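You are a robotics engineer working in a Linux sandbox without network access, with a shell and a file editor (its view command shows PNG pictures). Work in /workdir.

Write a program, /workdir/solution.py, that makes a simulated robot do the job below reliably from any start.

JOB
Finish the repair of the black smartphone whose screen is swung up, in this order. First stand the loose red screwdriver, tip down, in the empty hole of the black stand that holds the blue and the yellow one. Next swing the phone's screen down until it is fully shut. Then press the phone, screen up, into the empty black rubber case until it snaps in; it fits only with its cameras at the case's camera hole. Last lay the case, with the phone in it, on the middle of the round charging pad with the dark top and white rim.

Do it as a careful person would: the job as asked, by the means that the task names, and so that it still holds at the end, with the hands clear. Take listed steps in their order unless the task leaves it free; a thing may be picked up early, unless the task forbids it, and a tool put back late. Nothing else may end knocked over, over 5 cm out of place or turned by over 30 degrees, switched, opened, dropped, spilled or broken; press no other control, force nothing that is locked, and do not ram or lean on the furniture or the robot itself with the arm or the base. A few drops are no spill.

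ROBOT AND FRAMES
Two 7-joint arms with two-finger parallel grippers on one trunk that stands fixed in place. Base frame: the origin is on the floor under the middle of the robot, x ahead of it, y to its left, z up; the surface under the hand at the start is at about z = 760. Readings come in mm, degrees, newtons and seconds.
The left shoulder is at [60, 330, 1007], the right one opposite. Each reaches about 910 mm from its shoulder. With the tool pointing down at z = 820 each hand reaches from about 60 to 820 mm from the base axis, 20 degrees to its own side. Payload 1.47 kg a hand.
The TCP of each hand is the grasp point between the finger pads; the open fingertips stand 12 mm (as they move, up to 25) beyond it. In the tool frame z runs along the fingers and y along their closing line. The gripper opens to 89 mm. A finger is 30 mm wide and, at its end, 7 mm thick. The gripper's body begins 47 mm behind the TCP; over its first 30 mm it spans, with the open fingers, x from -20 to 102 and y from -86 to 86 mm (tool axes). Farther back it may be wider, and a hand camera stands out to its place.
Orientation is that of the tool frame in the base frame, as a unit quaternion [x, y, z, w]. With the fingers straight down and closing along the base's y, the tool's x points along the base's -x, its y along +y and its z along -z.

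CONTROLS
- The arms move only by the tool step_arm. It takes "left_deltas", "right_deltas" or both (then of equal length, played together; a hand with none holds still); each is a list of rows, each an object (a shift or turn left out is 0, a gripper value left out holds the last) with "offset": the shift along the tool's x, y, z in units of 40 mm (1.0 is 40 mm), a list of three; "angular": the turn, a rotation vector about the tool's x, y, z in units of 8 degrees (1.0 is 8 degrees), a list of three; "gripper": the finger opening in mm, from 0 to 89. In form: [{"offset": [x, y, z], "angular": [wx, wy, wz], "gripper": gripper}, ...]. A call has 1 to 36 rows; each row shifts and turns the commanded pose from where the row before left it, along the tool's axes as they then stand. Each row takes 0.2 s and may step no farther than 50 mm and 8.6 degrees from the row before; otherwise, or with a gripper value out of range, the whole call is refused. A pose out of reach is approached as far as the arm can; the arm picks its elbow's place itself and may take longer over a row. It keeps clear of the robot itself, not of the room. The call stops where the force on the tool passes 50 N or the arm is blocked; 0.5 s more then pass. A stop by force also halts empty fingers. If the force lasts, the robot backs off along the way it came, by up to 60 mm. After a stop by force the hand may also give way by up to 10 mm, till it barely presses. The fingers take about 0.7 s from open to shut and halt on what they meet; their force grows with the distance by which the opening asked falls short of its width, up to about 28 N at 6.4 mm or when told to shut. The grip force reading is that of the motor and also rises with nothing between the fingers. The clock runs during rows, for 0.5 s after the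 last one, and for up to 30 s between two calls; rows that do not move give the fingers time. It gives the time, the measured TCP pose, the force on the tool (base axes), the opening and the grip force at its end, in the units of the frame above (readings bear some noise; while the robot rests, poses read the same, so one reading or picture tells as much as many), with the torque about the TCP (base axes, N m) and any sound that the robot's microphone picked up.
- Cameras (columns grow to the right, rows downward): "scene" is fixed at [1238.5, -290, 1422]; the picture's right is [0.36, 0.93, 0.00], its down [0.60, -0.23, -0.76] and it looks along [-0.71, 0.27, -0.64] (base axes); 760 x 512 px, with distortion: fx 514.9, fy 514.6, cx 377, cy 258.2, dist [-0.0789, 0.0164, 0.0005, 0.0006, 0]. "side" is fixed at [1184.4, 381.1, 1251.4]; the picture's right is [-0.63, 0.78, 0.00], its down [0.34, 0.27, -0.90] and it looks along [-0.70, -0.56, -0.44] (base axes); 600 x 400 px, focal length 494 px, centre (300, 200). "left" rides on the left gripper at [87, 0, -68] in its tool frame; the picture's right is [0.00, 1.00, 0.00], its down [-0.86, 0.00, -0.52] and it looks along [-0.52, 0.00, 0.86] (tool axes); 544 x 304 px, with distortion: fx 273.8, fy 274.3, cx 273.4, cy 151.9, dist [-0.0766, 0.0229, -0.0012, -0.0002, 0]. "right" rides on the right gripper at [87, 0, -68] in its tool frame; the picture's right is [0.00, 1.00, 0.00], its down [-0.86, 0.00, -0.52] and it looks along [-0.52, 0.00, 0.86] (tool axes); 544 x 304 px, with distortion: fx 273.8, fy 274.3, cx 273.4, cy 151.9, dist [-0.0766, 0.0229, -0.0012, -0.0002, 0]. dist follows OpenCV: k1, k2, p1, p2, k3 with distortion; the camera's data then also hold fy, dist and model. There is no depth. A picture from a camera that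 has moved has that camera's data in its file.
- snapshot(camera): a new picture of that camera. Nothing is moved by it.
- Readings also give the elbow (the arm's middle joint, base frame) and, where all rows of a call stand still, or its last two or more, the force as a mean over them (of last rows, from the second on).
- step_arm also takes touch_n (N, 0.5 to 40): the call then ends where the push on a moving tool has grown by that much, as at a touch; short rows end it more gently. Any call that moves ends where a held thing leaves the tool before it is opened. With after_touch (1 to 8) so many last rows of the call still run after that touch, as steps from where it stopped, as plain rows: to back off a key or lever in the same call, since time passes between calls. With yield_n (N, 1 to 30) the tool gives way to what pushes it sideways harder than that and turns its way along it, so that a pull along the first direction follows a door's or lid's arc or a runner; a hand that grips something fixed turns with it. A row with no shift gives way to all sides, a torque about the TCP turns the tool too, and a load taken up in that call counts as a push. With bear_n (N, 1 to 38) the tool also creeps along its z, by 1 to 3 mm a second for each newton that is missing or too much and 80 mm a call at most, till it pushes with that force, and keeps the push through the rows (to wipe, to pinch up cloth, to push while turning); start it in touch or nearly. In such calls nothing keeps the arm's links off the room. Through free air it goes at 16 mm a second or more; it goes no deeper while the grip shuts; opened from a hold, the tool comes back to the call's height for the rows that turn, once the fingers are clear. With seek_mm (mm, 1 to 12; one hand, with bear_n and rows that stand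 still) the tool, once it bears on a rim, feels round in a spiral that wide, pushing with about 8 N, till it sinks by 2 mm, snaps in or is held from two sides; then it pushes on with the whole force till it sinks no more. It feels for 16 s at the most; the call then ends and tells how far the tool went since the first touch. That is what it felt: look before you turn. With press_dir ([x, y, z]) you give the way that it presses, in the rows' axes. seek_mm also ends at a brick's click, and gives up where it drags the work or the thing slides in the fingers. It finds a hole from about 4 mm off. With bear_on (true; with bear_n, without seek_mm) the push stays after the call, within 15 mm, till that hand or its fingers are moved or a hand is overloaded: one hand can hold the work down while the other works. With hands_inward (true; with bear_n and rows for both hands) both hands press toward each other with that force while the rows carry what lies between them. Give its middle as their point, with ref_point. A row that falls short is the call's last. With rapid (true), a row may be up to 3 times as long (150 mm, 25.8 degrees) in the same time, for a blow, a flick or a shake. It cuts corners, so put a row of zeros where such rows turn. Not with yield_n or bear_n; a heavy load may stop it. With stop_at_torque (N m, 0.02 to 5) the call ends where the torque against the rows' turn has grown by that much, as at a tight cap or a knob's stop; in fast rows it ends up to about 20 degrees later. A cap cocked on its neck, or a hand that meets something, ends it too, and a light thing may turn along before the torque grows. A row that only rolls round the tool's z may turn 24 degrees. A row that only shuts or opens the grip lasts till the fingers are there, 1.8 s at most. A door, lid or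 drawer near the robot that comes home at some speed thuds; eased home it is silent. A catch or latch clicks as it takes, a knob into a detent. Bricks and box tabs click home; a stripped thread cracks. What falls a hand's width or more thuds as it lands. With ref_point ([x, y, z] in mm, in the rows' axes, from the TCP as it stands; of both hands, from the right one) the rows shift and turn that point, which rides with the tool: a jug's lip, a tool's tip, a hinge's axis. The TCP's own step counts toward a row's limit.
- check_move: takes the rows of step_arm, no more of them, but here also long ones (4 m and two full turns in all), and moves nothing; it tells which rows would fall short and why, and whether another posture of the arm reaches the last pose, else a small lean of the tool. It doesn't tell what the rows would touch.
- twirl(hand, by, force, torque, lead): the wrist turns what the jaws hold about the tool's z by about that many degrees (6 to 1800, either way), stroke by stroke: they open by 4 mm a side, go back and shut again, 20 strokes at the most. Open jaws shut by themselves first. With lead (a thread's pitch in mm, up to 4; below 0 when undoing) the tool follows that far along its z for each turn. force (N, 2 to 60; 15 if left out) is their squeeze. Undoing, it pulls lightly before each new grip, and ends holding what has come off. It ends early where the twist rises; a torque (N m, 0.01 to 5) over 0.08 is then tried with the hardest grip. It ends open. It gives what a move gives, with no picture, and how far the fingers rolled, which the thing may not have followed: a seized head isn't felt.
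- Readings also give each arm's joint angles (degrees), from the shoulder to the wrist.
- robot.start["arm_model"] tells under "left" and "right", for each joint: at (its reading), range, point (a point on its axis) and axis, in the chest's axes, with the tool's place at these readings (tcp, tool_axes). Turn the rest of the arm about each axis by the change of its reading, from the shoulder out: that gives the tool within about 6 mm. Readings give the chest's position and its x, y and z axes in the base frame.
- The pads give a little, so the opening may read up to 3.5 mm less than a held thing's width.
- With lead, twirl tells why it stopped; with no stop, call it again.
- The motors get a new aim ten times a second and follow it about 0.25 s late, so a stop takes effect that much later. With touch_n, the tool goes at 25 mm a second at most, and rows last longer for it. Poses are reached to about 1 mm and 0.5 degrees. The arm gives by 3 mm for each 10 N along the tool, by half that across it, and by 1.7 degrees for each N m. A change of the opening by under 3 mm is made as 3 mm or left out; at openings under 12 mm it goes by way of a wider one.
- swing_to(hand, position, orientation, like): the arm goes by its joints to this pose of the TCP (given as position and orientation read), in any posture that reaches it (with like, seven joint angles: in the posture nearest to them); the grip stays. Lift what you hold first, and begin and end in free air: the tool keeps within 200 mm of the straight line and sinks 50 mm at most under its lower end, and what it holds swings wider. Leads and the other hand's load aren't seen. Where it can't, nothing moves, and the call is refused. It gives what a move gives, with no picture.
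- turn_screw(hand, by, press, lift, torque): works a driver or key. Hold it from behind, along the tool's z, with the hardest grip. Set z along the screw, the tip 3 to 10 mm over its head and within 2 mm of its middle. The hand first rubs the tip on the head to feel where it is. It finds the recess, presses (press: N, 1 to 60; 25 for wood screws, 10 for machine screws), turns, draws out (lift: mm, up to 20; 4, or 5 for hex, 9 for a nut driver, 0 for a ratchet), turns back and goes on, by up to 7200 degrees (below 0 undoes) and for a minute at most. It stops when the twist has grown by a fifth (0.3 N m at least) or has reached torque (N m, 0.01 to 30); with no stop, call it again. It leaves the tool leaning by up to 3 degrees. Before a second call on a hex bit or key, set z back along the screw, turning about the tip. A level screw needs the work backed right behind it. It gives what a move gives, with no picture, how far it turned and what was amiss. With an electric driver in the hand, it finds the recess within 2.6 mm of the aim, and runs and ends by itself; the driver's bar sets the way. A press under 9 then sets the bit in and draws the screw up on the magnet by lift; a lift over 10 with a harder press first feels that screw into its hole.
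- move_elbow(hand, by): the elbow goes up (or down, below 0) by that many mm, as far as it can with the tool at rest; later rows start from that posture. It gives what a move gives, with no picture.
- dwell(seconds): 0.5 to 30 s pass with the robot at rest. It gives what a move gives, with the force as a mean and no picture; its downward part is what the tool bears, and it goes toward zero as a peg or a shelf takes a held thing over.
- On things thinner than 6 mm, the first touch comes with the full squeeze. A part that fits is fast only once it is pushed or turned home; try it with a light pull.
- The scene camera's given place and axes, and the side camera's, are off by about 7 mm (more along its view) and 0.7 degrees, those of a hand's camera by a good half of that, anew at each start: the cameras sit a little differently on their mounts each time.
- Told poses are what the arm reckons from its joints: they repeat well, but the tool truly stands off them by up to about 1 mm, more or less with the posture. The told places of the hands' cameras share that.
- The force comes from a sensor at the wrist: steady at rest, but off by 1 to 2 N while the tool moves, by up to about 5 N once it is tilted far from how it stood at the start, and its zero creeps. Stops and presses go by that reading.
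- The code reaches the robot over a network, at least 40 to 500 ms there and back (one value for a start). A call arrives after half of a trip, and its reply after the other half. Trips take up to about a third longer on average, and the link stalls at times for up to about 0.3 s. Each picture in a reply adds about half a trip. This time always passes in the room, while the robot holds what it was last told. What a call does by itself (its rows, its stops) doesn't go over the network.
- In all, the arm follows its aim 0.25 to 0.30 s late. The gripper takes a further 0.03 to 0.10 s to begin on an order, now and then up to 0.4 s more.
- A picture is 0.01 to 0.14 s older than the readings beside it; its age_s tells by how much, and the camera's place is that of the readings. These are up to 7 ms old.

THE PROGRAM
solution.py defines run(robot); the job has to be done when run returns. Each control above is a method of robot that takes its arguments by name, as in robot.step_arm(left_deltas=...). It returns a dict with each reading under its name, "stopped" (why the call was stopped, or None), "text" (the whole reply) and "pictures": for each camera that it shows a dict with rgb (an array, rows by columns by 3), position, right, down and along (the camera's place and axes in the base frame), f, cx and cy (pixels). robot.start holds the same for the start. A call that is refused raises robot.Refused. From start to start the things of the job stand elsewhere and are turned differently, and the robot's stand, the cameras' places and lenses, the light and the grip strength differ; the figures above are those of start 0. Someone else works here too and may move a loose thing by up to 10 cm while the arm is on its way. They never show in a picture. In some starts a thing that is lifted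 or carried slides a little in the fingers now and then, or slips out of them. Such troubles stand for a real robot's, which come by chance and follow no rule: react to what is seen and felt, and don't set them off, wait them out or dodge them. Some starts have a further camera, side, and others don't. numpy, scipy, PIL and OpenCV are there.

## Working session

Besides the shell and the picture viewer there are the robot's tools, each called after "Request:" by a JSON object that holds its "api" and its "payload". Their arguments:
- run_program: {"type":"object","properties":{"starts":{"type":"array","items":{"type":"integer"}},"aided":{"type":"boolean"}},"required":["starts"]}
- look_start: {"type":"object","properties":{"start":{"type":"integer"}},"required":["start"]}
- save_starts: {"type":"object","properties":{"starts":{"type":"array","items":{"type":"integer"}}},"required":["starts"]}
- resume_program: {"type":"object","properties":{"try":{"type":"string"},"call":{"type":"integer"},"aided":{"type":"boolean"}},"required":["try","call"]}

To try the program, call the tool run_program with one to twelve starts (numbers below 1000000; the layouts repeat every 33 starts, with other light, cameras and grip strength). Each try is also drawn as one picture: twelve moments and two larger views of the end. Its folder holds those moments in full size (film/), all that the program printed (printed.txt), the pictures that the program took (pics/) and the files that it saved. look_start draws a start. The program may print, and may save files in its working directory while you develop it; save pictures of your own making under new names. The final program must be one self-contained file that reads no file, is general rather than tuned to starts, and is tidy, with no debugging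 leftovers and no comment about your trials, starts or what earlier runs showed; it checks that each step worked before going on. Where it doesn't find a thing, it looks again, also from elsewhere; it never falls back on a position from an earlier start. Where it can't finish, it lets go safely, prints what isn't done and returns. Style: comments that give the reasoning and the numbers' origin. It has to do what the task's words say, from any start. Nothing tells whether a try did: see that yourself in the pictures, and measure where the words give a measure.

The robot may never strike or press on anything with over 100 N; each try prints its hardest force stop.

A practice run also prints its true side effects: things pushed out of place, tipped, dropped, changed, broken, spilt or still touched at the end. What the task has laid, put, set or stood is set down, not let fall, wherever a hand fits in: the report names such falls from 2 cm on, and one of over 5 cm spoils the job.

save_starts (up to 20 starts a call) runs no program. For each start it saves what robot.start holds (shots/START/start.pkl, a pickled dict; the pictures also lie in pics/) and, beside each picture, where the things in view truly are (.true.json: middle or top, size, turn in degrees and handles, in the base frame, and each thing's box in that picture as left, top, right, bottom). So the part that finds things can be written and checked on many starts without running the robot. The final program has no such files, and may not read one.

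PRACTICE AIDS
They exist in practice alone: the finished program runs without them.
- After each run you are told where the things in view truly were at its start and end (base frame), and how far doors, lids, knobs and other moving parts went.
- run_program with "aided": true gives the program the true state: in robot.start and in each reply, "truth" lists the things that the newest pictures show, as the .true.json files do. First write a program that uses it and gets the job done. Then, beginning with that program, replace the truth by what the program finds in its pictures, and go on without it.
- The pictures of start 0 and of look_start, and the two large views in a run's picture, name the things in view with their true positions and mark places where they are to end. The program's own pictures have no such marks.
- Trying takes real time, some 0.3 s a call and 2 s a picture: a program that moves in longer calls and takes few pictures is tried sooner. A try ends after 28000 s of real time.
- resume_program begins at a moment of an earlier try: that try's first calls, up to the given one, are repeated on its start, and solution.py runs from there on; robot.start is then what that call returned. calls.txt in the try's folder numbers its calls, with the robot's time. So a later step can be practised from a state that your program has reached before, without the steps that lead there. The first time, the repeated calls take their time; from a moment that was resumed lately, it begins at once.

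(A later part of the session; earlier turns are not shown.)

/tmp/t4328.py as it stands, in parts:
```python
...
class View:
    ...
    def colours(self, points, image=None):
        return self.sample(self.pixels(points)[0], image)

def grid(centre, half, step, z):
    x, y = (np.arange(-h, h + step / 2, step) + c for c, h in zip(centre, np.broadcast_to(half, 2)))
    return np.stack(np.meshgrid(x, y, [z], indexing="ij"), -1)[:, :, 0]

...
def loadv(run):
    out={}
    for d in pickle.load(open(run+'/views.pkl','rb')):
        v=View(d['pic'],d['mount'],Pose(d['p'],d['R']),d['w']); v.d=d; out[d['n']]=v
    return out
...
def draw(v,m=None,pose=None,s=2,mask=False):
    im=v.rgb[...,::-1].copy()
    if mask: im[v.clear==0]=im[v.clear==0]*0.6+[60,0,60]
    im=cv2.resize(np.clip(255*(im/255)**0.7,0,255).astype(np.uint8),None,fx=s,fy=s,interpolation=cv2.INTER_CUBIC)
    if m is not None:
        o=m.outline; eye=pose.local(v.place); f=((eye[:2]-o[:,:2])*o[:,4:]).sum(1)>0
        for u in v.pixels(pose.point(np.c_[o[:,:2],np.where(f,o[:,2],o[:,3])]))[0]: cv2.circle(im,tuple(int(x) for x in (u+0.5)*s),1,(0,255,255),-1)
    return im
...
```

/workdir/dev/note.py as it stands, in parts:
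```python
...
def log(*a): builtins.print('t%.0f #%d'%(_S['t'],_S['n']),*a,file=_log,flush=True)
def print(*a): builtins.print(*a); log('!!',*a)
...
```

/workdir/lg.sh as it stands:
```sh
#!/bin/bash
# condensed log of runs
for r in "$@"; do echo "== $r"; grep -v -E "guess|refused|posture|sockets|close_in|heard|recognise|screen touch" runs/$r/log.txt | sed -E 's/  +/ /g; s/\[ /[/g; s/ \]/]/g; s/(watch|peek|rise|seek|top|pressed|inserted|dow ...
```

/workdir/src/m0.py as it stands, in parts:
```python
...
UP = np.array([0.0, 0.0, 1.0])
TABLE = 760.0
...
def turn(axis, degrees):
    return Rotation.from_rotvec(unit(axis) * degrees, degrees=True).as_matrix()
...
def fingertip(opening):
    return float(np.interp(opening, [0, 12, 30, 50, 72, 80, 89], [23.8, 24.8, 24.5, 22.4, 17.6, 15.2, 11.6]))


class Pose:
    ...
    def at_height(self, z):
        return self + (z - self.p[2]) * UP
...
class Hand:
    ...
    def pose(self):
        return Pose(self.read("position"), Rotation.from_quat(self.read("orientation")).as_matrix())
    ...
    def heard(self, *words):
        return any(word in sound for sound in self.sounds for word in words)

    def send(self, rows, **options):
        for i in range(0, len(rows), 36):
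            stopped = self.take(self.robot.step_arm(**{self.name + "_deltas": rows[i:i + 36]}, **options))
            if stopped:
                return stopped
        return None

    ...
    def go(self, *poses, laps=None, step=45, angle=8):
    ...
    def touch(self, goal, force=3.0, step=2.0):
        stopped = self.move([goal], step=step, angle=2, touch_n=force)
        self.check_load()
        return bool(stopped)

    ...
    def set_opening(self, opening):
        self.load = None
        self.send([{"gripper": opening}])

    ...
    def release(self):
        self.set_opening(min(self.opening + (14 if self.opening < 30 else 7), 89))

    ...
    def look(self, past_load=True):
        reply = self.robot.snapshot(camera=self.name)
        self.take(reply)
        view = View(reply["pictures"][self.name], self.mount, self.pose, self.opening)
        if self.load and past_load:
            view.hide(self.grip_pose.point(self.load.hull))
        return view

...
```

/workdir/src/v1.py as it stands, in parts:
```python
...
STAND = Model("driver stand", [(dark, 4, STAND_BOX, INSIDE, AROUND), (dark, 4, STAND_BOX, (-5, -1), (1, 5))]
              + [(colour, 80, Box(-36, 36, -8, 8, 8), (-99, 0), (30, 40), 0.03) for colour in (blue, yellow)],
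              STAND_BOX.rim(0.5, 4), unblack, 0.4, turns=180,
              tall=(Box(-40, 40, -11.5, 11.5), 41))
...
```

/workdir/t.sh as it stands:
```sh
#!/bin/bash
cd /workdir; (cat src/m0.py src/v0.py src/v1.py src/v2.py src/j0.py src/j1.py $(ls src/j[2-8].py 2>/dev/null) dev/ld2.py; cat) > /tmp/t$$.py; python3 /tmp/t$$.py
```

```bash
cd /workdir; N=60 ./lg.sh 025_start10 025_start3 025_start1 025_start20 | cut -c1-170; grep -h " way " runs/025*/log.txt | cut -c1-260
```

```text
== 025_start10
t48 #27 choose left 3.97
t66 #40 watch ERR [-2.5 2.4 -1.7] -91.8 tilt 4/89 1.0 [-0.1 -1. -0.6]
t74 #44 peck red screwdriver [441.4 -147.2 831.2] yaw -113.5 ERR [-1.5 2.8 -1.7] -23.5 tilt 3/90 [0. 0.] False [1.4 1. 16.3] [-0.7 -0.2 0.]
t76 #46 inserted ERR [-1.1 3.2 -1.8] 136.0 tilt 3/90 [-0.6 -0.2 2.2] 0.0
t104 #59 choose left 2.89
t122 #67 screen pressed 8.5 ['click'] [0.1 -0.1 0.2]
t148 #79 choose left 2.72
t160 #89 watch ERR [-3.3 -1.7 0.] -0.1 tilt 0/-0 0.87 [-0.3 0.1 -0.]
t166 #94 peek ERR [-1.7 -1. -2.] -0.2 tilt 0/0 0.99 [-3.4 1.5 0.] -0.17
t166 #95 watch ERR [-2.3 -2. 0.1] -0.9 tilt 0/0 0.63 [0.4 -0.4 -0.]
t174 #101 rise ERR [-1.8 -1.9 0.3] -1.0 tilt 0/0 [-0.1 0.2 7.3]
t181 #106 top ERR [-1.7 -1. -2.] -1.2 tilt 0/0 9.63
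t181 #106 pressed ERR [-1.7 -1. -2.] -1.2 tilt 0/0 9.63 ['snap'] [0.5 0. 0.7]
t216 #123 choose right 25.97
t221 #126 way (np.float64(5.513918006746499), 174, -39, 0, 108, 0, array([15.9, 8.1, 2.9]), 0) right cord top 38.99 bottle 73.28 31.88
t229 #133 STOP stopped in row 5 (right hand): the held thing left the tool; the commanded pose is now the measured 
t229 #133 !! Trying to lay the case on the charging pad: the phone in its case slipped out of the fingers.
t238 #139 choose right 26.55
t243 #142 way (np.float64(5.513918006746499), 174, -39, 0, 108, 0, array([15.9, 8.1, 2.9]), 0) right cord top 38.99 bottle 73.28 31.88
t256 #151 peek ERR [0.2 2.1 -7.] 0.0 tilt None/-0 0.95 [-0.8 1.3 -0.]
t261 #153 down ERR [-1.1 1.1 -0.1] 0.1 tilt 1/0 True [-0.5 -0.4 2.9] [-0.5 0.3 -1.]
t268 #155 slid ERR [-1.8 0. -0.9] -0.0 tilt 2/0 False [0.2 -0.8 3.1] [1.1 -0.2 -0.3]
t280 #164 laid ERR [0.1 0.2 -5.9] 0.3 tilt 1/1 0.96 1.19
t280 #164 pad ERR [-0.1 1.2 -7.] 0.0 tilt None/-0 0.84 [4.1 0.6 -6.2]
t283 #165 end, real 411 s
== 025_start3
t47 #26 choose left 2.49
t52 #28 short left_deltas left hand would fall short: row 6, 7, 8, 9 (row 6: joint 2, 4, 7 at its end (1 is at the shoulder); short by 3
t62 #38 short left_deltas left hand would fall short: row 4, 5, 6, 7 (row 4: joint 2, 4, 7 at its end (1 is at the shoulder); short by 3
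t62 #38 !! Trying to stand the red screwdriver in its hole: the left arm can't carry the red screwdriver there.
t85 #50 choose left 2.55
t90 #52 short left_deltas left hand would fall short: row 6, 7, 8, 9 (row 6: joint 4, 7 at its end (1 is at the shoulder); short by 41.0
t100 #62 short left_deltas left hand would fall short: row 4, 5, 6, 7 (row 4: joint 2, 4, 7 at its end (1 is at the shoulder); short by 3
t100 #62 !! Trying to stand the red screwdriver in its hole: the left arm can't carry the red screwdriver there.
t122 #74 choose left 2.68
t138 #85 short left_deltas left hand would fall short: row 4, 5, 6, 7 (row 4: the arm would meet the robot's body; short by 32.0 mm and 1
t146 #88 watch ERR [0.1 1. -5.2] 155.1 tilt 1/89 0.71 [-5.3 0.5 -0.4]
t152 #92 peck red screwdriver [465.2 164.2 829.7] yaw -40.6 ERR [-0.2 1.7 -5.3] -90.6 tilt 1/90 [0. 0.] False [-0.8 0.7 14.7] [0.9 0.6 -0.1]
t155 #94 inserted ERR [-0.6 1.9 -5.1] 38.0 tilt 0/90 [0.1 0.5 1.9] 0.0
t306 #181 choose left 1.79
t321 #189 screen pressed 8.4 ['click'] [0.7 0.1 0.3]
t339 #199 choose left 1.8
t349 #209 watch ERR [-1. -0.7 0.] 0.2 tilt 0/-0 1.0 [-0.1 0.3 -0.]
t354 #214 peek ERR [-0.5 0.1 -2.] 0.1 tilt 0/0 0.99 [-1.1 -0.2 0.] 0.12
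t354 #215 watch ERR [-0.1 0.5 -0.4] -0.0 tilt 0/0 0.89 [0.2 -0.6 -0.]
t362 #221 rise ERR [0.1 0.3 -0.1] -0.0 tilt 0/-0 [0.6 0.2 7.9]
t369 #226 top ERR [-0.5 0.1 -2.] 0.1 tilt 0/0 10.03
t369 #226 pressed ERR [-0.5 0.1 -2.] 0.1 tilt 0/0 10.03 ['snap'] [0.4 0.2 0.9]
t403 #242 choose left 30.28
t407 #245 way (np.float64(2.6512090992080855), 246, -15, 0, 84, 0, array([15.2, 6.6, 9.1]), 0) left cord top 45.0 bottle 59.75 80.75
t422 #254 peek ERR [-1.4 2.1 -7.] -0.0 tilt None/-0 0.93 [-0.5 0.9 0.]
t427 #256 down ERR [0.3 1.5 -2.1] -0.2 tilt 0/0 False [-0. -0.4 -0.1] [0.2 0.4 -2.]
t433 #258 slid ERR [0.3 1.8 -2.6] 0.2 tilt 0/-0 False [0.2 -0.3 1.4] [0.3 0.7 -1.7]
t444 #267 laid ERR [-0.8 1.5 -1.2] 0.3 tilt 1/0 0.95 1.31
t444 #267 pad ERR [0.5 -0.2 -7.] -0.0 tilt None/-0 0.86 [-0.4 2.7 -10.7]
t447 #268 end, real 604 s
== 025_start1
t49 #27 choose left 3.46
t56 #34 !! Trying to stand the red screwdriver in its hole: the red screwdriver is not where it was.
t84 #49 choose left 3.46
t99 #60 short left_deltas left hand would fall short: row 5, 6, 7 (row 5: the arm would meet the robot's body; short by 71.0 mm and 31.0
t106 #63 watch ERR [2.8 0.5 -2.4] 52.2 tilt 1/89 0.78 [0.3 -1.8 -0.9]
t113 #67 peck red screwdriver [374.3 -214.7 830.5] yaw 103.5 ERR [2.6 1.3 -3.5] 55.5 tilt 1/90 [0. 0.] False [0.4 -0.3 15.5] [1.5 0.3 0.9]
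t116 #69 inserted ERR [1.6 1.1 -3.7] -121.6 tilt 1/90 [-0.8 -0. 1.3] 0.0
t144 #82 choose left 2.79
t162 #90 screen pressed 10.8 ['click'] [-0.5 -0.3 0.3]
t188 #102 choose left 2.79
t199 #114 watch ERR [1.8 1.1 0.] 0.8 tilt 0/0 1.0 [-2.7 -0.7 -0.]
t205 #119 peek ERR [2. -0.5 -2.] 0.2 tilt 0/0 1.0 [2.6 -0.2 0.] 0.59
t205 #120 watch ERR [1.5 -0.2 -0.2] 0.3 tilt 0/-0 0.61 [-0.3 -0.2 -0.]
t213 #126 rise ERR [1.8 0.7 -0.2] 0.2 tilt 0/-0 [-0.2 0.2 9.8]
t220 #131 top ERR [2. -0.5 -2.] 0.2 tilt 0/0 11.23
t220 #131 pressed ERR [2. -0.5 -2.] 0.2 tilt 0/0 11.23 ['snap'] [-0.4 0.3 0.4]
t254 #148 choose right 4.17
t261 #151 way (np.float64(1.006487868707734), 0, -3, 0, 0, 0, array([18.5, 18.5, 9.5]), 0) right cord top 32.0 bottle 90.72 60.32
t272 #160 peek ERR [-0.7 0.3 -7.] 0.0 tilt None/-0 1.0 [-0.2 -0.4 0.]
t277 #162 down ERR [-0.3 0.4 -1.5] 0.1 tilt 0/-0 True [0.2 -1.3 0.5] [-0.3 -0.2 -1.8]
t288 #170 laid ERR [-0. 0.8 -1.6] 0.3 tilt 1/-0 0.96 0.24
t288 #170 pad ERR [-0.4 0.9 -7.] 0.0 tilt None/-0 0.97 [-0.3 1. -10.4]
t290 #171 end, real 397 s
== 025_start20
t51 #27 choose left 4.14
t72 #40 watch ERR [-1.1 -1.6 -2.6] -136.5 tilt 1/90 0.84 [-4. -0.9 -0.7]
t80 #44 peck red screwdriver [475.7 -183.4 829.3] yaw 92.8 ERR [-1.3 -0.4 -3.7] -177.2 tilt 1/90 [0. 0.] False [0.1 0.1 14.3] [-0.3 -1. -0.4]
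t82 #46 inserted ERR [-0.8 0.2 -2.9] 144.9 tilt 0/90 [-0.4 0.7 2.1] 0.0
t111 #59 choose left 3.13
t130 #67 screen pressed 8.6 ['click'] [-0.3 -0.3 0.3]
t150 #77 choose left 3.34
t161 #87 watch ERR [-1.7 0.9 0.] -0.4 tilt 0/-0 1.0 [1.6 1.8 -0.]
t168 #92 peek ERR [-1.2 2.1 -2.] -0.1 tilt 0/0 0.97 [-1.2 0.2 0.] -0.12
t168 #93 watch ERR [-0.9 1.3 0.1] -0.1 tilt 0/0 0.91 [-1.2 -1.1 -0.]
t177 #99 rise ERR [-0.9 1.4 0.2] -0.2 tilt 0/-0 [0.3 0.3 8.2]
t185 #104 top ERR [-1.2 2.1 -2.] -0.1 tilt 0/0 10.13
t185 #104 pressed ERR [-1.2 2.1 -2.] -0.1 tilt 0/0 10.13 ['snap'] [-0.1 -0.3 0.8]
t229 #123 choose right 27.72
t233 #126 way (np.float64(20.327917169607527), 252, -51, -6, 30, -24, array([10.3, -5. , 4.8]), 180) right cord top 29.99 bottle 96.16 38.44
t246 #135 peek ERR [2.2 1.3 -7.] -0.0 tilt None/-0 0.95 [1. 0.6 -0.]
t252 #137 down ERR [1. 0.6 -2.7] 0.7 tilt 0/-0 False [0.1 1.1 0.4] [0.1 -0.2 -0.5]
t255 #139 slid ERR [0.9 0.8 -2.2] 0.1 tilt 0/0 False [0.5 0.2 0.8] [0. 0.2 -2.8]
t267 #148 laid ERR [0.6 0.1 -4.3] -0.2 tilt 1/0 0.95 1.24
t267 #148 pad ERR [2. -0.2 -7.] -0.0 tilt None/0 0.8 [2. 7.6 -7.6]
t270 #149 end, real 382 s
t261 #151 way  (np.float64(1.006487868707734), 0, -3, 0, 0, 0, array([18.5, 18.5,  9.5]), 0) right cord top 32.0 bottle 90.72 60.32
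t221 #126 way  (np.float64(5.513918006746499), 174, -39, 0, 108, 0, array([15.9,  8.1,  2.9]), 0) right cord top 38.99 bottle 73.28 31.88
t243 #142 way  (np.float64(5.513918006746499), 174, -39, 0, 108, 0, array([15.9,  8.1,  2.9]), 0) right cord top 38.99 bottle 73.28 31.88
t233 #126 way  (np.float64(20.327917169607527), 252, -51, -6, 30, -24, array([10.3, -5. ,  4.8]), 180) right cord top 29.99 bottle 96.16 38.44
t407 #245 way  (np.float64(2.6512090992080855), 246, -15, 0, 84, 0, array([15.2,  6.6,  9.1]), 0) left cord top 45.0 bottle 59.75 80.75
```

```bash
cd /workdir; sed -n '/#94 inserted/,/#181/p' runs/025_start3/log.txt | cut -c1-200; cat mk.sh; sed -n '158,171p' runs/025_start1/calls.txt;  sed -n '118,132p' runs/025_start1/calls.txt
```

```text
t155 #94 inserted red screwdriver [465.8 164.4 816.9] yaw 88.0 ERR [-0.6  1.9 -5.1] 38.0 tilt 0/90 [0.1 0.5 1.9] 0.0
t156 #95    posture step_arm left [439.6 151.3 850.1] [ 52.   2.  -5. 150. -89.  54. -34.]
t158 #96    posture step_arm left [385.  126.1 885.9] [ 57.  -7.   2. 153. -76.  61. -40.]
t167 #103 recognise driver stand [489.2 161.3 760. ] yaw -0.2 ERR [ -0.8   1.3 -18. ] -0.2 tilt 0/0 2 0.52 0.67
t196 #121 guess driver stand [487.5 162.5 760. ] yaw 0.0 ERR [ -2.5   2.5 -18. ] 0.0 tilt 0/0 0.75 0.69
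t196 #121 guess driver stand [462.5 357.5 760. ] yaw 0.0 ERR [-27.5 197.5 -18. ] 0.0 tilt 0/0 0.19 0.12
t196 #121 guess driver stand [485.   22.5 760. ] yaw 20.0 ERR [  -5.  -137.5  -18. ] 20.0 tilt 0/0 0.17 0.01
t205 #125 recognise driver stand [489.  161.3 760. ] yaw 0.1 ERR [ -1.    1.3 -18. ] 0.1 tilt 0/0 2 0.64 0.87
t205 #125 sockets driver stand [489.  161.3 760. ] yaw 0.1 ERR [ -1.    1.3 -18. ] 0.1 tilt 0/0 [[0.89, 0.0, 0.03], [0.0, 0.87, 0.33], [0.0, 0.0, 0.51]]
t205 #125 guess open phone [637.5 650.  760. ] yaw -144.0 ERR [287.5 234.    0. ] 134.0 tilt 0/0 0.2 0.08
t205 #125 guess open phone [587.5 637.5 760. ] yaw 112.0 ERR [237.5 221.5   0. ] 30.0 tilt 0/0 0.15 0.06
t205 #125 guess open phone [547.5 420.  760. ] yaw -4.0 ERR [197.5   4.    0. ] -86.0 tilt 0/0 0.13 0.07
t216 #129 recognise open phone [640.6 652.4 760. ] yaw -148.4 ERR [290.6 236.4  -0. ] 129.6 tilt 0/-0 2 0.15 0.26
t223 #133 recognise open phone [466.5 419.4 760. ] yaw 92.3 ERR [116.5   3.4   0. ] 10.3 tilt 0/-0 2 0.13 0.54
t230 #137 recognise open phone [476.8 601.9 760. ] yaw -86.9 ERR [126.8 185.9  -0. ] -168.9 tilt 0/0 2 0.2 0.26
t259 #155 guess open phone [637.5 650.  760. ] yaw -144.0 ERR [287.5 234.    0. ] 134.0 tilt 0/0 0.2 0.09
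t259 #155 guess open phone [585. 635. 760.] yaw 112.0 ERR [235. 219.   0.] 30.0 tilt 0/0 0.14 0.05
t259 #155 guess open phone [467.5 577.5 760. ] yaw -116.0 ERR [117.5 161.5   0. ] 162.0 tilt 0/0 0.12 0.05
t268 #159 recognise open phone [640.6 652.2 760. ] yaw -148.8 ERR [290.6 236.2  -0. ] 129.2 tilt 0/-0 2 0.15 0.29
t296 #177 guess open phone [347.5 417.5 760. ] yaw 80.0 ERR [-2.5  1.5  0. ] -2.0 tilt 0/0 0.27 0.23
t296 #177 guess open phone [637.5 650.  760. ] yaw -144.0 ERR [287.5 234.    0. ] 134.0 tilt 0/0 0.18 0.07
t296 #177 guess open phone [587.5 632.5 760. ] yaw -68.0 ERR [237.5 216.5   0. ] -150.0 tilt 0/0 0.15 0.04
t306 #181 recognise open phone [349.2 417.  760. ] yaw 82.1 ERR [-0.8  1.   0. ] 0.1 tilt 0/-0 2 0.39 0.81
#!/bin/bash
cd /workdir; cat src/m0.py src/v0.py src/v1.py src/v2.py src/j0.py src/j1.py $(ls src/j[2-8].py 2>/dev/null) src/j9.py dev/note.py "$@" > solution.py; python3 -m py_compile solution.py && echo built
158 268.9 s step_arm
159 271.6 s step_arm
160 271.7 s snapshot
161 273.3 s step_arm
162 277.1 s step_arm
163 277.3 s snapshot
164 278.5 s step_arm
165 280.2 s step_arm
166 281.4 s step_arm
167 283.8 s swing_to
168 283.9 s snapshot
169 288.0 s swing_to
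170 288.1 s snapshot
171 290.4 s swing_to
118 205.2 s step_arm
119 205.3 s snapshot
120 205.6 s snapshot
121 207.5 s step_arm
122 208.4 s step_arm
123 209.3 s step_arm
124 210.2 s step_arm
125 211.1 s step_arm
126 212.8 s step_arm
127 213.9 s step_arm
128 215.0 s step_arm
129 216.3 s step_arm
130 217.2 s step_arm
131 219.9 s step_arm
132 221.0 s step_arm
```

```bash
cd /workdir; ./t.sh <<'EOF'
V=loadv('runs/025_start3')
ns=[n for n in V if 94<n<=103]+[123,125]; print(ns)
ims=[]
for n in ns:
    v=V[n]; ims.append(draw(v,STAND,Pose([489,161.3,760],turn(UP,0)),1.3))
cv2.imwrite('v/a.png',np.vstack([np.hstack(ims[:2]),np.hstack(ims[2:4])]))
EOF
```

```text
[101, 103, 123, 125]
```

View /workdir/v/a.png

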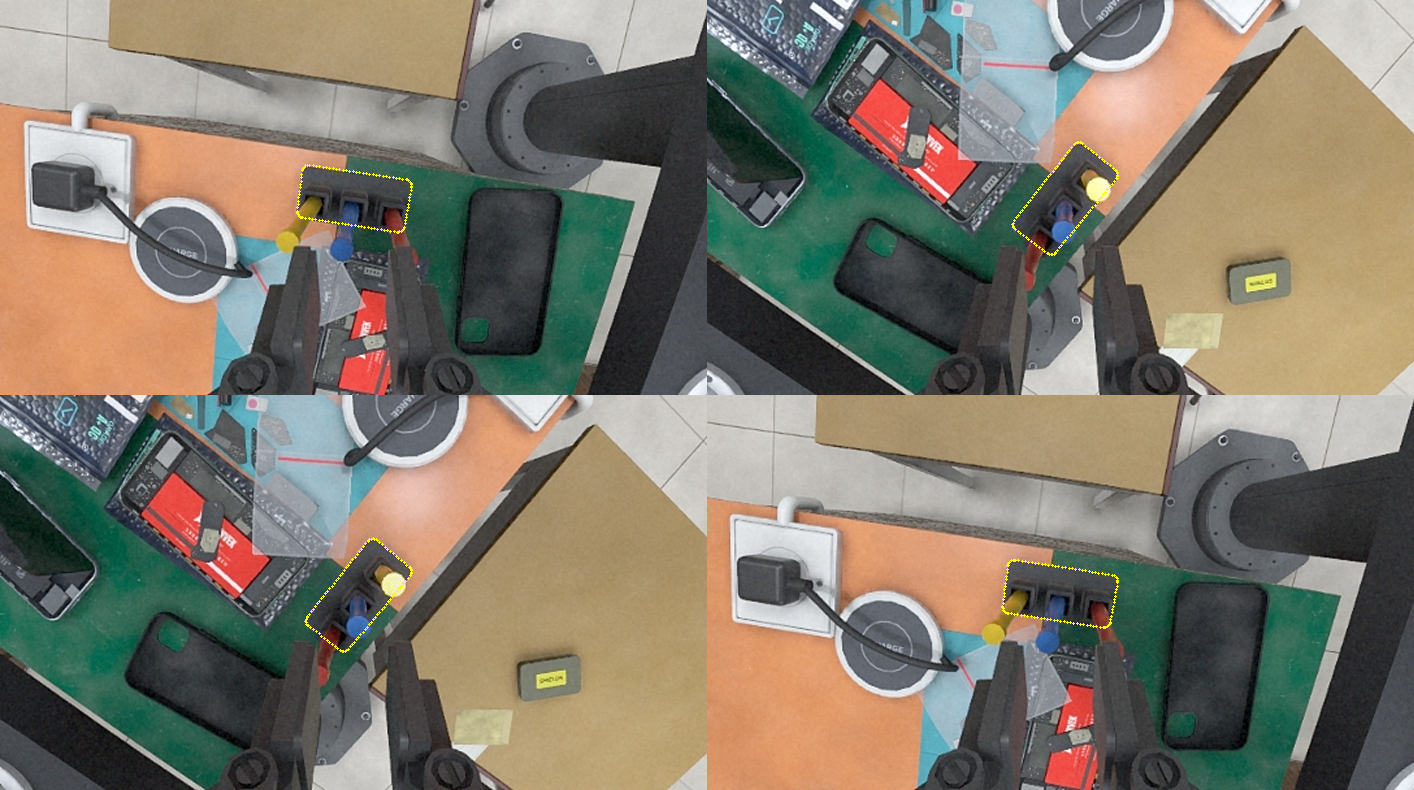

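```bash
cd /workdir; cat > dev/x_snap.py <<'EOF'
def _run(robot):
    readings=dict(robot.start); hand=Hand(robot,'left',readings)
    base=hand.pose
    def T():
        hand.look(); a=_T['black smartphone'] if 'black smartphone' in _T else {}; b=_T.get('black phone case',{})
        R=turn(UP,b.get('yaw',0)); s=_T.get('phone screen',{})
        return (np.array(a.get('centre',[0,0,0]))-b.get('centre',0))@R, a.get('tilt'), a.get('yaw',0)-b.get('yaw',0)
    for off in OFFS:
        p=base+base.R@[off[0],off[1],0]
        hand.go(p); hand.touch(p+-10*UP,2.5,step=1.5); g=hand.pose
        log('off',off,'touch',g.p[2]-base.p[2],T())
        hand.release(); hand.go(g+35*UP,step=20); log('released',T(),hand.sounds)
        hand.set_opening(20)
        c=Pose(g.p,g.R).at_height(TABLE+fingertip(20)); hand.go(c+24*UP); hand.touch(c+6*UP,step=1.5)
        log('top',hand.pose.p[2]-c.p[2],hand.sounds)
        for f in (12,24,38):
            if hand.heard('snap'): break
            hand.send([{}]*6,bear_n=f); log('  press',f,hand.pose.p[2]-c.p[2],hand.sounds)
        hand.go(g+35*UP); log('after',T())
        if hand.heard('snap'): break
        hand.set_opening(89); hand.go(g+1*UP,step=10); hand.send([{'gripper':0}]); log('regrasp',hand.opening); hand.go(p)
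OFFS=[(0,9),(0,6.5),(0,5),(0,4),(0,3)]
EOF
./mk.sh dev/x_snap.py
```

```text
built
```

Request:
{"api": "resume_program", "payload": {"try": "025_start1", "call": 125, "aided": true}}

```text
start 1: the program ran to its end; ended at 245 s after 30 calls; force stops 0; side effects: none; picture: runs/026_start1/film.png
truly, at the start (base frame, mm): red precision screwdriver middle [537.0, 170.0, 766.0], turned -135.0 degrees; front driver stand hole top [369.0, -214.0, 764.0], turned -135.0 degrees; phone screen middle [494.0, 17.0, 804.0], turned to 95.0 degrees (shut 0.0, open 115.0); black phone case middle [288.0, -91.0, 765.0], turned 164.0 degrees; charging pad top [571.0, -250.0, 770.0], turned -116.0 degrees; blue precision screwdriver middle [392.0, -233.0, 819.0], turned -135.0 degrees; yellow precision screwdriver middle [412.0, -253.0, 819.0], turned -135.0 degrees; black driver stand middle [389.0, -233.0, 781.0], turned -135.0 degrees; black speaker module middle [454.0, -122.0, 772.0], turned 163.0 degrees; case side button middle [304.0, -136.0, 765.0], slid to -0.0 (shut 0.0, open 1.0); red phone battery middle [451.0, -119.0, 768.0], turned -139.0 degrees; opened phone middle [457.0, -127.0, 767.0], turned -139.0 degrees; flat screen pouch middle [458.0, -127.0, 762.0], turned -134.0 degrees; grey loudspeaker middle [473.0, -191.0, 763.0], turned -135.0 degrees; black phone battery middle [464.0, 52.0, 763.0], turned -143.0 degrees; clear zip bag middle [493.0, -198.0, 765.0], its own corners [[445.0, -146.0, 774.0], [423.0, -216.0, 767.0], [542.0, -251.0, 761.0], [563.0, -180.0, 763.0]], 100% lying open
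truly, at the end (base frame, mm): red precision screwdriver middle [366.0, -214.0, 819.0], turned 137.0 degrees; front driver stand hole top [368.0, -214.0, 764.0], turned -134.0 degrees; phone screen middle [288.0, -95.0, 769.0], turned to -0.0 degrees (shut 0.0, open 115.0); black phone case middle [288.0, -95.0, 765.0], turned 164.0 degrees; charging pad top [571.0, -250.0, 770.0], turned -116.0 degrees; black phone battery middle [287.0, -87.0, 765.0], turned 164.0 degrees; black smartphone middle [288.0, -95.0, 765.0], turned 164.0 degrees; case side button middle [304.0, -140.0, 765.0], slid to -0.0 (shut 0.0, open 1.0); red phone battery middle [451.0, -119.0, 768.0], turned -139.0 degrees; black speaker module middle [454.0, -122.0, 772.0], turned 163.0 degrees; blue precision screwdriver middle [391.0, -234.0, 819.0], turned -134.0 degrees; flat screen pouch middle [458.0, -127.0, 762.0], turned -134.0 degrees; black driver stand middle [388.0, -234.0, 781.0], turned -134.0 degrees; opened phone middle [457.0, -127.0, 767.0], turned -139.0 degrees; yellow precision screwdriver middle [412.0, -253.0, 819.0], turned -134.0 degrees; grey loudspeaker middle [473.0, -191.0, 763.0], turned -135.0 degrees
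truly, parts that move: phone screen turns from 0 (shut) to 115 (open) degrees: 95 at the start, -0 to 95 on the way, -0 at the end; case side button slides from 0 (shut) to 1 (open) mm: -0 at the start, -0 to -0 on the way, -0 at the end; screen connector turns from 0 (shut) to 45 (open) degrees: 0 at the start, 0 to 0 on the way, 0 at the end; battery connector turns from 0 (shut) to 45 (open) degrees: 0 at the start, 0 to 0 on the way, 0 at the end; right mouse button slides from 0 (shut) to 1 (open) mm: -0 at the start, -0 to -0 on the way, -0 at the end; left mouse button slides from 0 (shut) to 1 (open) mm: -0 at the start, -0 to -0 on the way, -0 at the end; mouse wheel turns from 0 (shut) to 360 (open) degrees: -0 at the start, -0 to -0 on the way, -0 at the end
```

```bash
cd /workdir; cut -c1-200 runs/026_start1/log.txt
```

```text
t214 #3 off (0, 9) touch -3.6000000000000227 (array([-1. , -7.6,  8. ]), 0, 0.0)
t216 #6 released (array([-0.7, -8.5,  4. ]), 8, 0.0) []
t220 #9 top 17.633333333333326 []
t222 #10   press 12 16.933333333333394 []
t224 #11   press 24 16.433333333333394 []
t226 #12   press 38 15.133333333333326 []
t228 #15 after (array([-0.8, -4.4,  4. ]), 8, 0.0)
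t233 #18    heard snap
t233 #18 regrasp 0.0
t236 #22 off (0, 6.5) touch 0.8999999999999773 (array([0., 0., 0.]), 0, 0.0)
t238 #25 released (array([0., 0., 0.]), 0, 0.0) ['snap']
t243 #28 top 11.433333333333394 ['snap']
t244 #30 after (array([0., 0., 0.]), 0, 0.0)
t244 #30 end, real 42 s
```

```bash
cd /workdir; ls runs/022_start0 runs/021_start0; for r in 020_start0 021_start0 022_start0; do echo == $r; cat runs/$r/printed.txt | cut -c1-200 | head -8; grep -E "STOP|heard" runs/$r/log.txt | cut -c1-120| head; done
```

```text
runs/021_start0:
calls.txt
film
film.png
log.txt
pics
printed.txt
solution.py
views.pkl

runs/022_start0:
calls.txt
film
film.png
log.txt
pics
printed.txt
solution.py
views.pkl
== 020_start0
== 021_start0
Trying to stand the red screwdriver in its hole: the red screwdriver slipped out of the fingers.
Trying to stand the red screwdriver in its hole: the left arm fell short.
Trying to stand the red screwdriver in its hole: the left arm fell short.
Trying to stand the red screwdriver in its hole: the left arm fell short.
Not done: stand the red screwdriver in its hole; shut the phone's screen; press the phone into its case; lay the case on the charging pad.
Traceback (most recent call last):
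t80 #53    STOP stopped in row 26 (left hand): the held thing left the tool; the commanded pose is now the measured 
t80 #53    heard thud, thud
== 022_start0
Trying to stand the red screwdriver in its hole: the red screwdriver slipped out of the fingers.
Trying to stand the red screwdriver in its hole: the driver stand is nowhere to be seen.
Trying to press the phone into its case: the case is nowhere to be seen.
t84 #64    STOP stopped in row 3 (left hand): the held thing left the tool; the commanded pose is now the measured o
t399 #326    heard click
t843 #687    heard snap
```

```bash
cd /workdir; cat > dev/x_icon.py <<'EOF'
def _run(robot):
    readings=dict(robot.start); hand=Hand(robot,'right',readings)
    base=hand.pose
    def T():
        v=hand.look(); a=_T['charging pad']; b=_T['black phone case']
        c=v.colours(grid(b['centre'],25,1.0,780))[0]; g=(c[...,1]-np.maximum(c[...,0],c[...,2])>50).sum()
        return np.array(b['centre'])-a['top'], 'green',g
    for off in (30,24,20,17,14,11,8,0):
        p=base+base.R@[off,0,0]
        hand.go(p+4*UP); hand.touch(p+-1*UP,2.5,step=1.5); g=hand.pose
        a=T(); hand.release(); hand.send([{}]*5); log(off,'held',a,'free',T(),hand.sounds)
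        hand.send([{'gripper':0}]); hand.go(g+4*UP)
    hand.go(base); hand.release(); hand.go(base+60*UP); hand.look()
EOF
./mk.sh dev/x_icon.py
```

```text
built
```

Request:
{"api": "resume_program", "payload": {"try": "025_start1", "call": 162, "aided": true}}

```text
start 1: the program ran to its end; ended at 348 s after 68 calls; force stops 0; side effects: none; picture: runs/027_start1/film.png
truly, at the start (base frame, mm): red precision screwdriver middle [537.0, 170.0, 766.0], turned -135.0 degrees; front driver stand hole top [369.0, -214.0, 764.0], turned -135.0 degrees; phone screen middle [494.0, 17.0, 804.0], turned to 95.0 degrees (shut 0.0, open 115.0); black phone case middle [288.0, -91.0, 765.0], turned 164.0 degrees; charging pad top [571.0, -250.0, 770.0], turned -116.0 degrees; blue precision screwdriver middle [392.0, -233.0, 819.0], turned -135.0 degrees; yellow precision screwdriver middle [412.0, -253.0, 819.0], turned -135.0 degrees; black driver stand middle [389.0, -233.0, 781.0], turned -135.0 degrees; black speaker module middle [454.0, -122.0, 772.0], turned 163.0 degrees; case side button middle [304.0, -136.0, 765.0], slid to -0.0 (shut 0.0, open 1.0); red phone battery middle [451.0, -119.0, 768.0], turned -139.0 degrees; opened phone middle [457.0, -127.0, 767.0], turned -139.0 degrees; flat screen pouch middle [458.0, -127.0, 762.0], turned -134.0 degrees; grey loudspeaker middle [473.0, -191.0, 763.0], turned -135.0 degrees; black phone battery middle [464.0, 52.0, 763.0], turned -143.0 degrees; clear zip bag middle [493.0, -198.0, 765.0], its own corners [[445.0, -146.0, 774.0], [423.0, -216.0, 767.0], [542.0, -251.0, 761.0], [563.0, -180.0, 763.0]], 100% lying open
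truly, at the end (base frame, mm): red precision screwdriver middle [366.0, -214.0, 819.0], turned 137.0 degrees; front driver stand hole top [368.0, -214.0, 764.0], turned -134.0 degrees; phone screen middle [573.0, -251.0, 778.0], turned to -0.0 degrees (shut 0.0, open 115.0); black phone case middle [573.0, -251.0, 775.0], turned -180.0 degrees; charging pad top [571.0, -249.0, 770.0], turned -116.0 degrees; black smartphone middle [573.0, -251.0, 774.0], turned -179.0 degrees; wireless charging pad middle [571.0, -249.0, 765.0], turned -116.0 degrees; phone power key middle [602.0, -286.0, 774.0], slid to -0.0 (shut 0.0, open 1.0); case side button middle [602.0, -290.0, 774.0], slid to -0.0 (shut 0.0, open 1.0); wireless charging pad cord middle [548.0, -329.0, 770.0]; grey earpiece flex middle [525.0, -186.0, 762.0], turned -135.0 degrees; small chip card middle [545.0, -172.0, 762.0], turned -135.0 degrees; clear zip bag middle [493.0, -198.0, 765.0], its own corners [[444.0, -146.0, 774.0], [423.0, -216.0, 767.0], [542.0, -251.0, 761.0], [563.0, -180.0, 762.0]], 100% lying open; black test plug middle [565.0, -152.0, 766.0], turned 170.0 degrees; black sub board middle [508.0, -169.0, 762.0], turned -135.0 degrees; pale plastic spacer middle [593.0, -147.0, 762.0], turned -135.0 degrees
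truly, parts that move: phone screen turns from 0 (shut) to 115 (open) degrees: 95 at the start, -0 to 95 on the way, -0 at the end; case side button slides from 0 (shut) to 1 (open) mm: -0 at the start, -0 to -0 on the way, -0 at the end; alcohol pump dish slides from 0 (shut) to 6 (open) mm: -0 at the start, -0 to -0 on the way, -0 at the end; fifth organiser lid turns from 0 (shut) to 120 (open) degrees: -0 at the start, -0 to -0 on the way, -0 at the end; fourth organiser lid turns from 0 (shut) to 120 (open) degrees: -0 at the start, -0 to -0 on the way, -0 at the end; phone power key slides from 0 (shut) to 1 (open) mm: -0 at the start, -0 to -0 on the way, -0 at the end
```

```bash
cd /workdir; cut -c1-200 runs/027_start1/log.txt
```

```text
t283 #6 30 held (array([30., -1.,  5.]), 'green', np.int64(0)) free (array([31., -1.,  4.]), 'green', np.int64(0)) []
t291 #14 24 held (array([24., -1.,  5.]), 'green', np.int64(0)) free (array([25., -1.,  4.]), 'green', np.int64(0)) []
t300 #22 20 held (array([21., -1.,  5.]), 'green', np.int64(0)) free (array([20., -1.,  4.]), 'green', np.int64(0)) []
t308 #30 17 held (array([18.,  0.,  5.]), 'green', np.int64(248)) free (array([18., -1.,  5.]), 'green', np.int64(246)) []
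t316 #38 14 held (array([15.,  0.,  5.]), 'green', np.int64(249)) free (array([15.,  0.,  5.]), 'green', np.int64(247)) []
t325 #46 11 held (array([11., -1.,  5.]), 'green', np.int64(243)) free (array([11., -1.,  5.]), 'green', np.int64(248)) []
t333 #54 8 held (array([ 9., -1.,  5.]), 'green', np.int64(246)) free (array([ 9., -1.,  5.]), 'green', np.int64(247)) []
t342 #62 0 held (array([ 2., -2.,  5.]), 'green', np.int64(242)) free (array([ 2., -2.,  5.]), 'green', np.int64(236)) []
t348 #68 end, real 181 s
```

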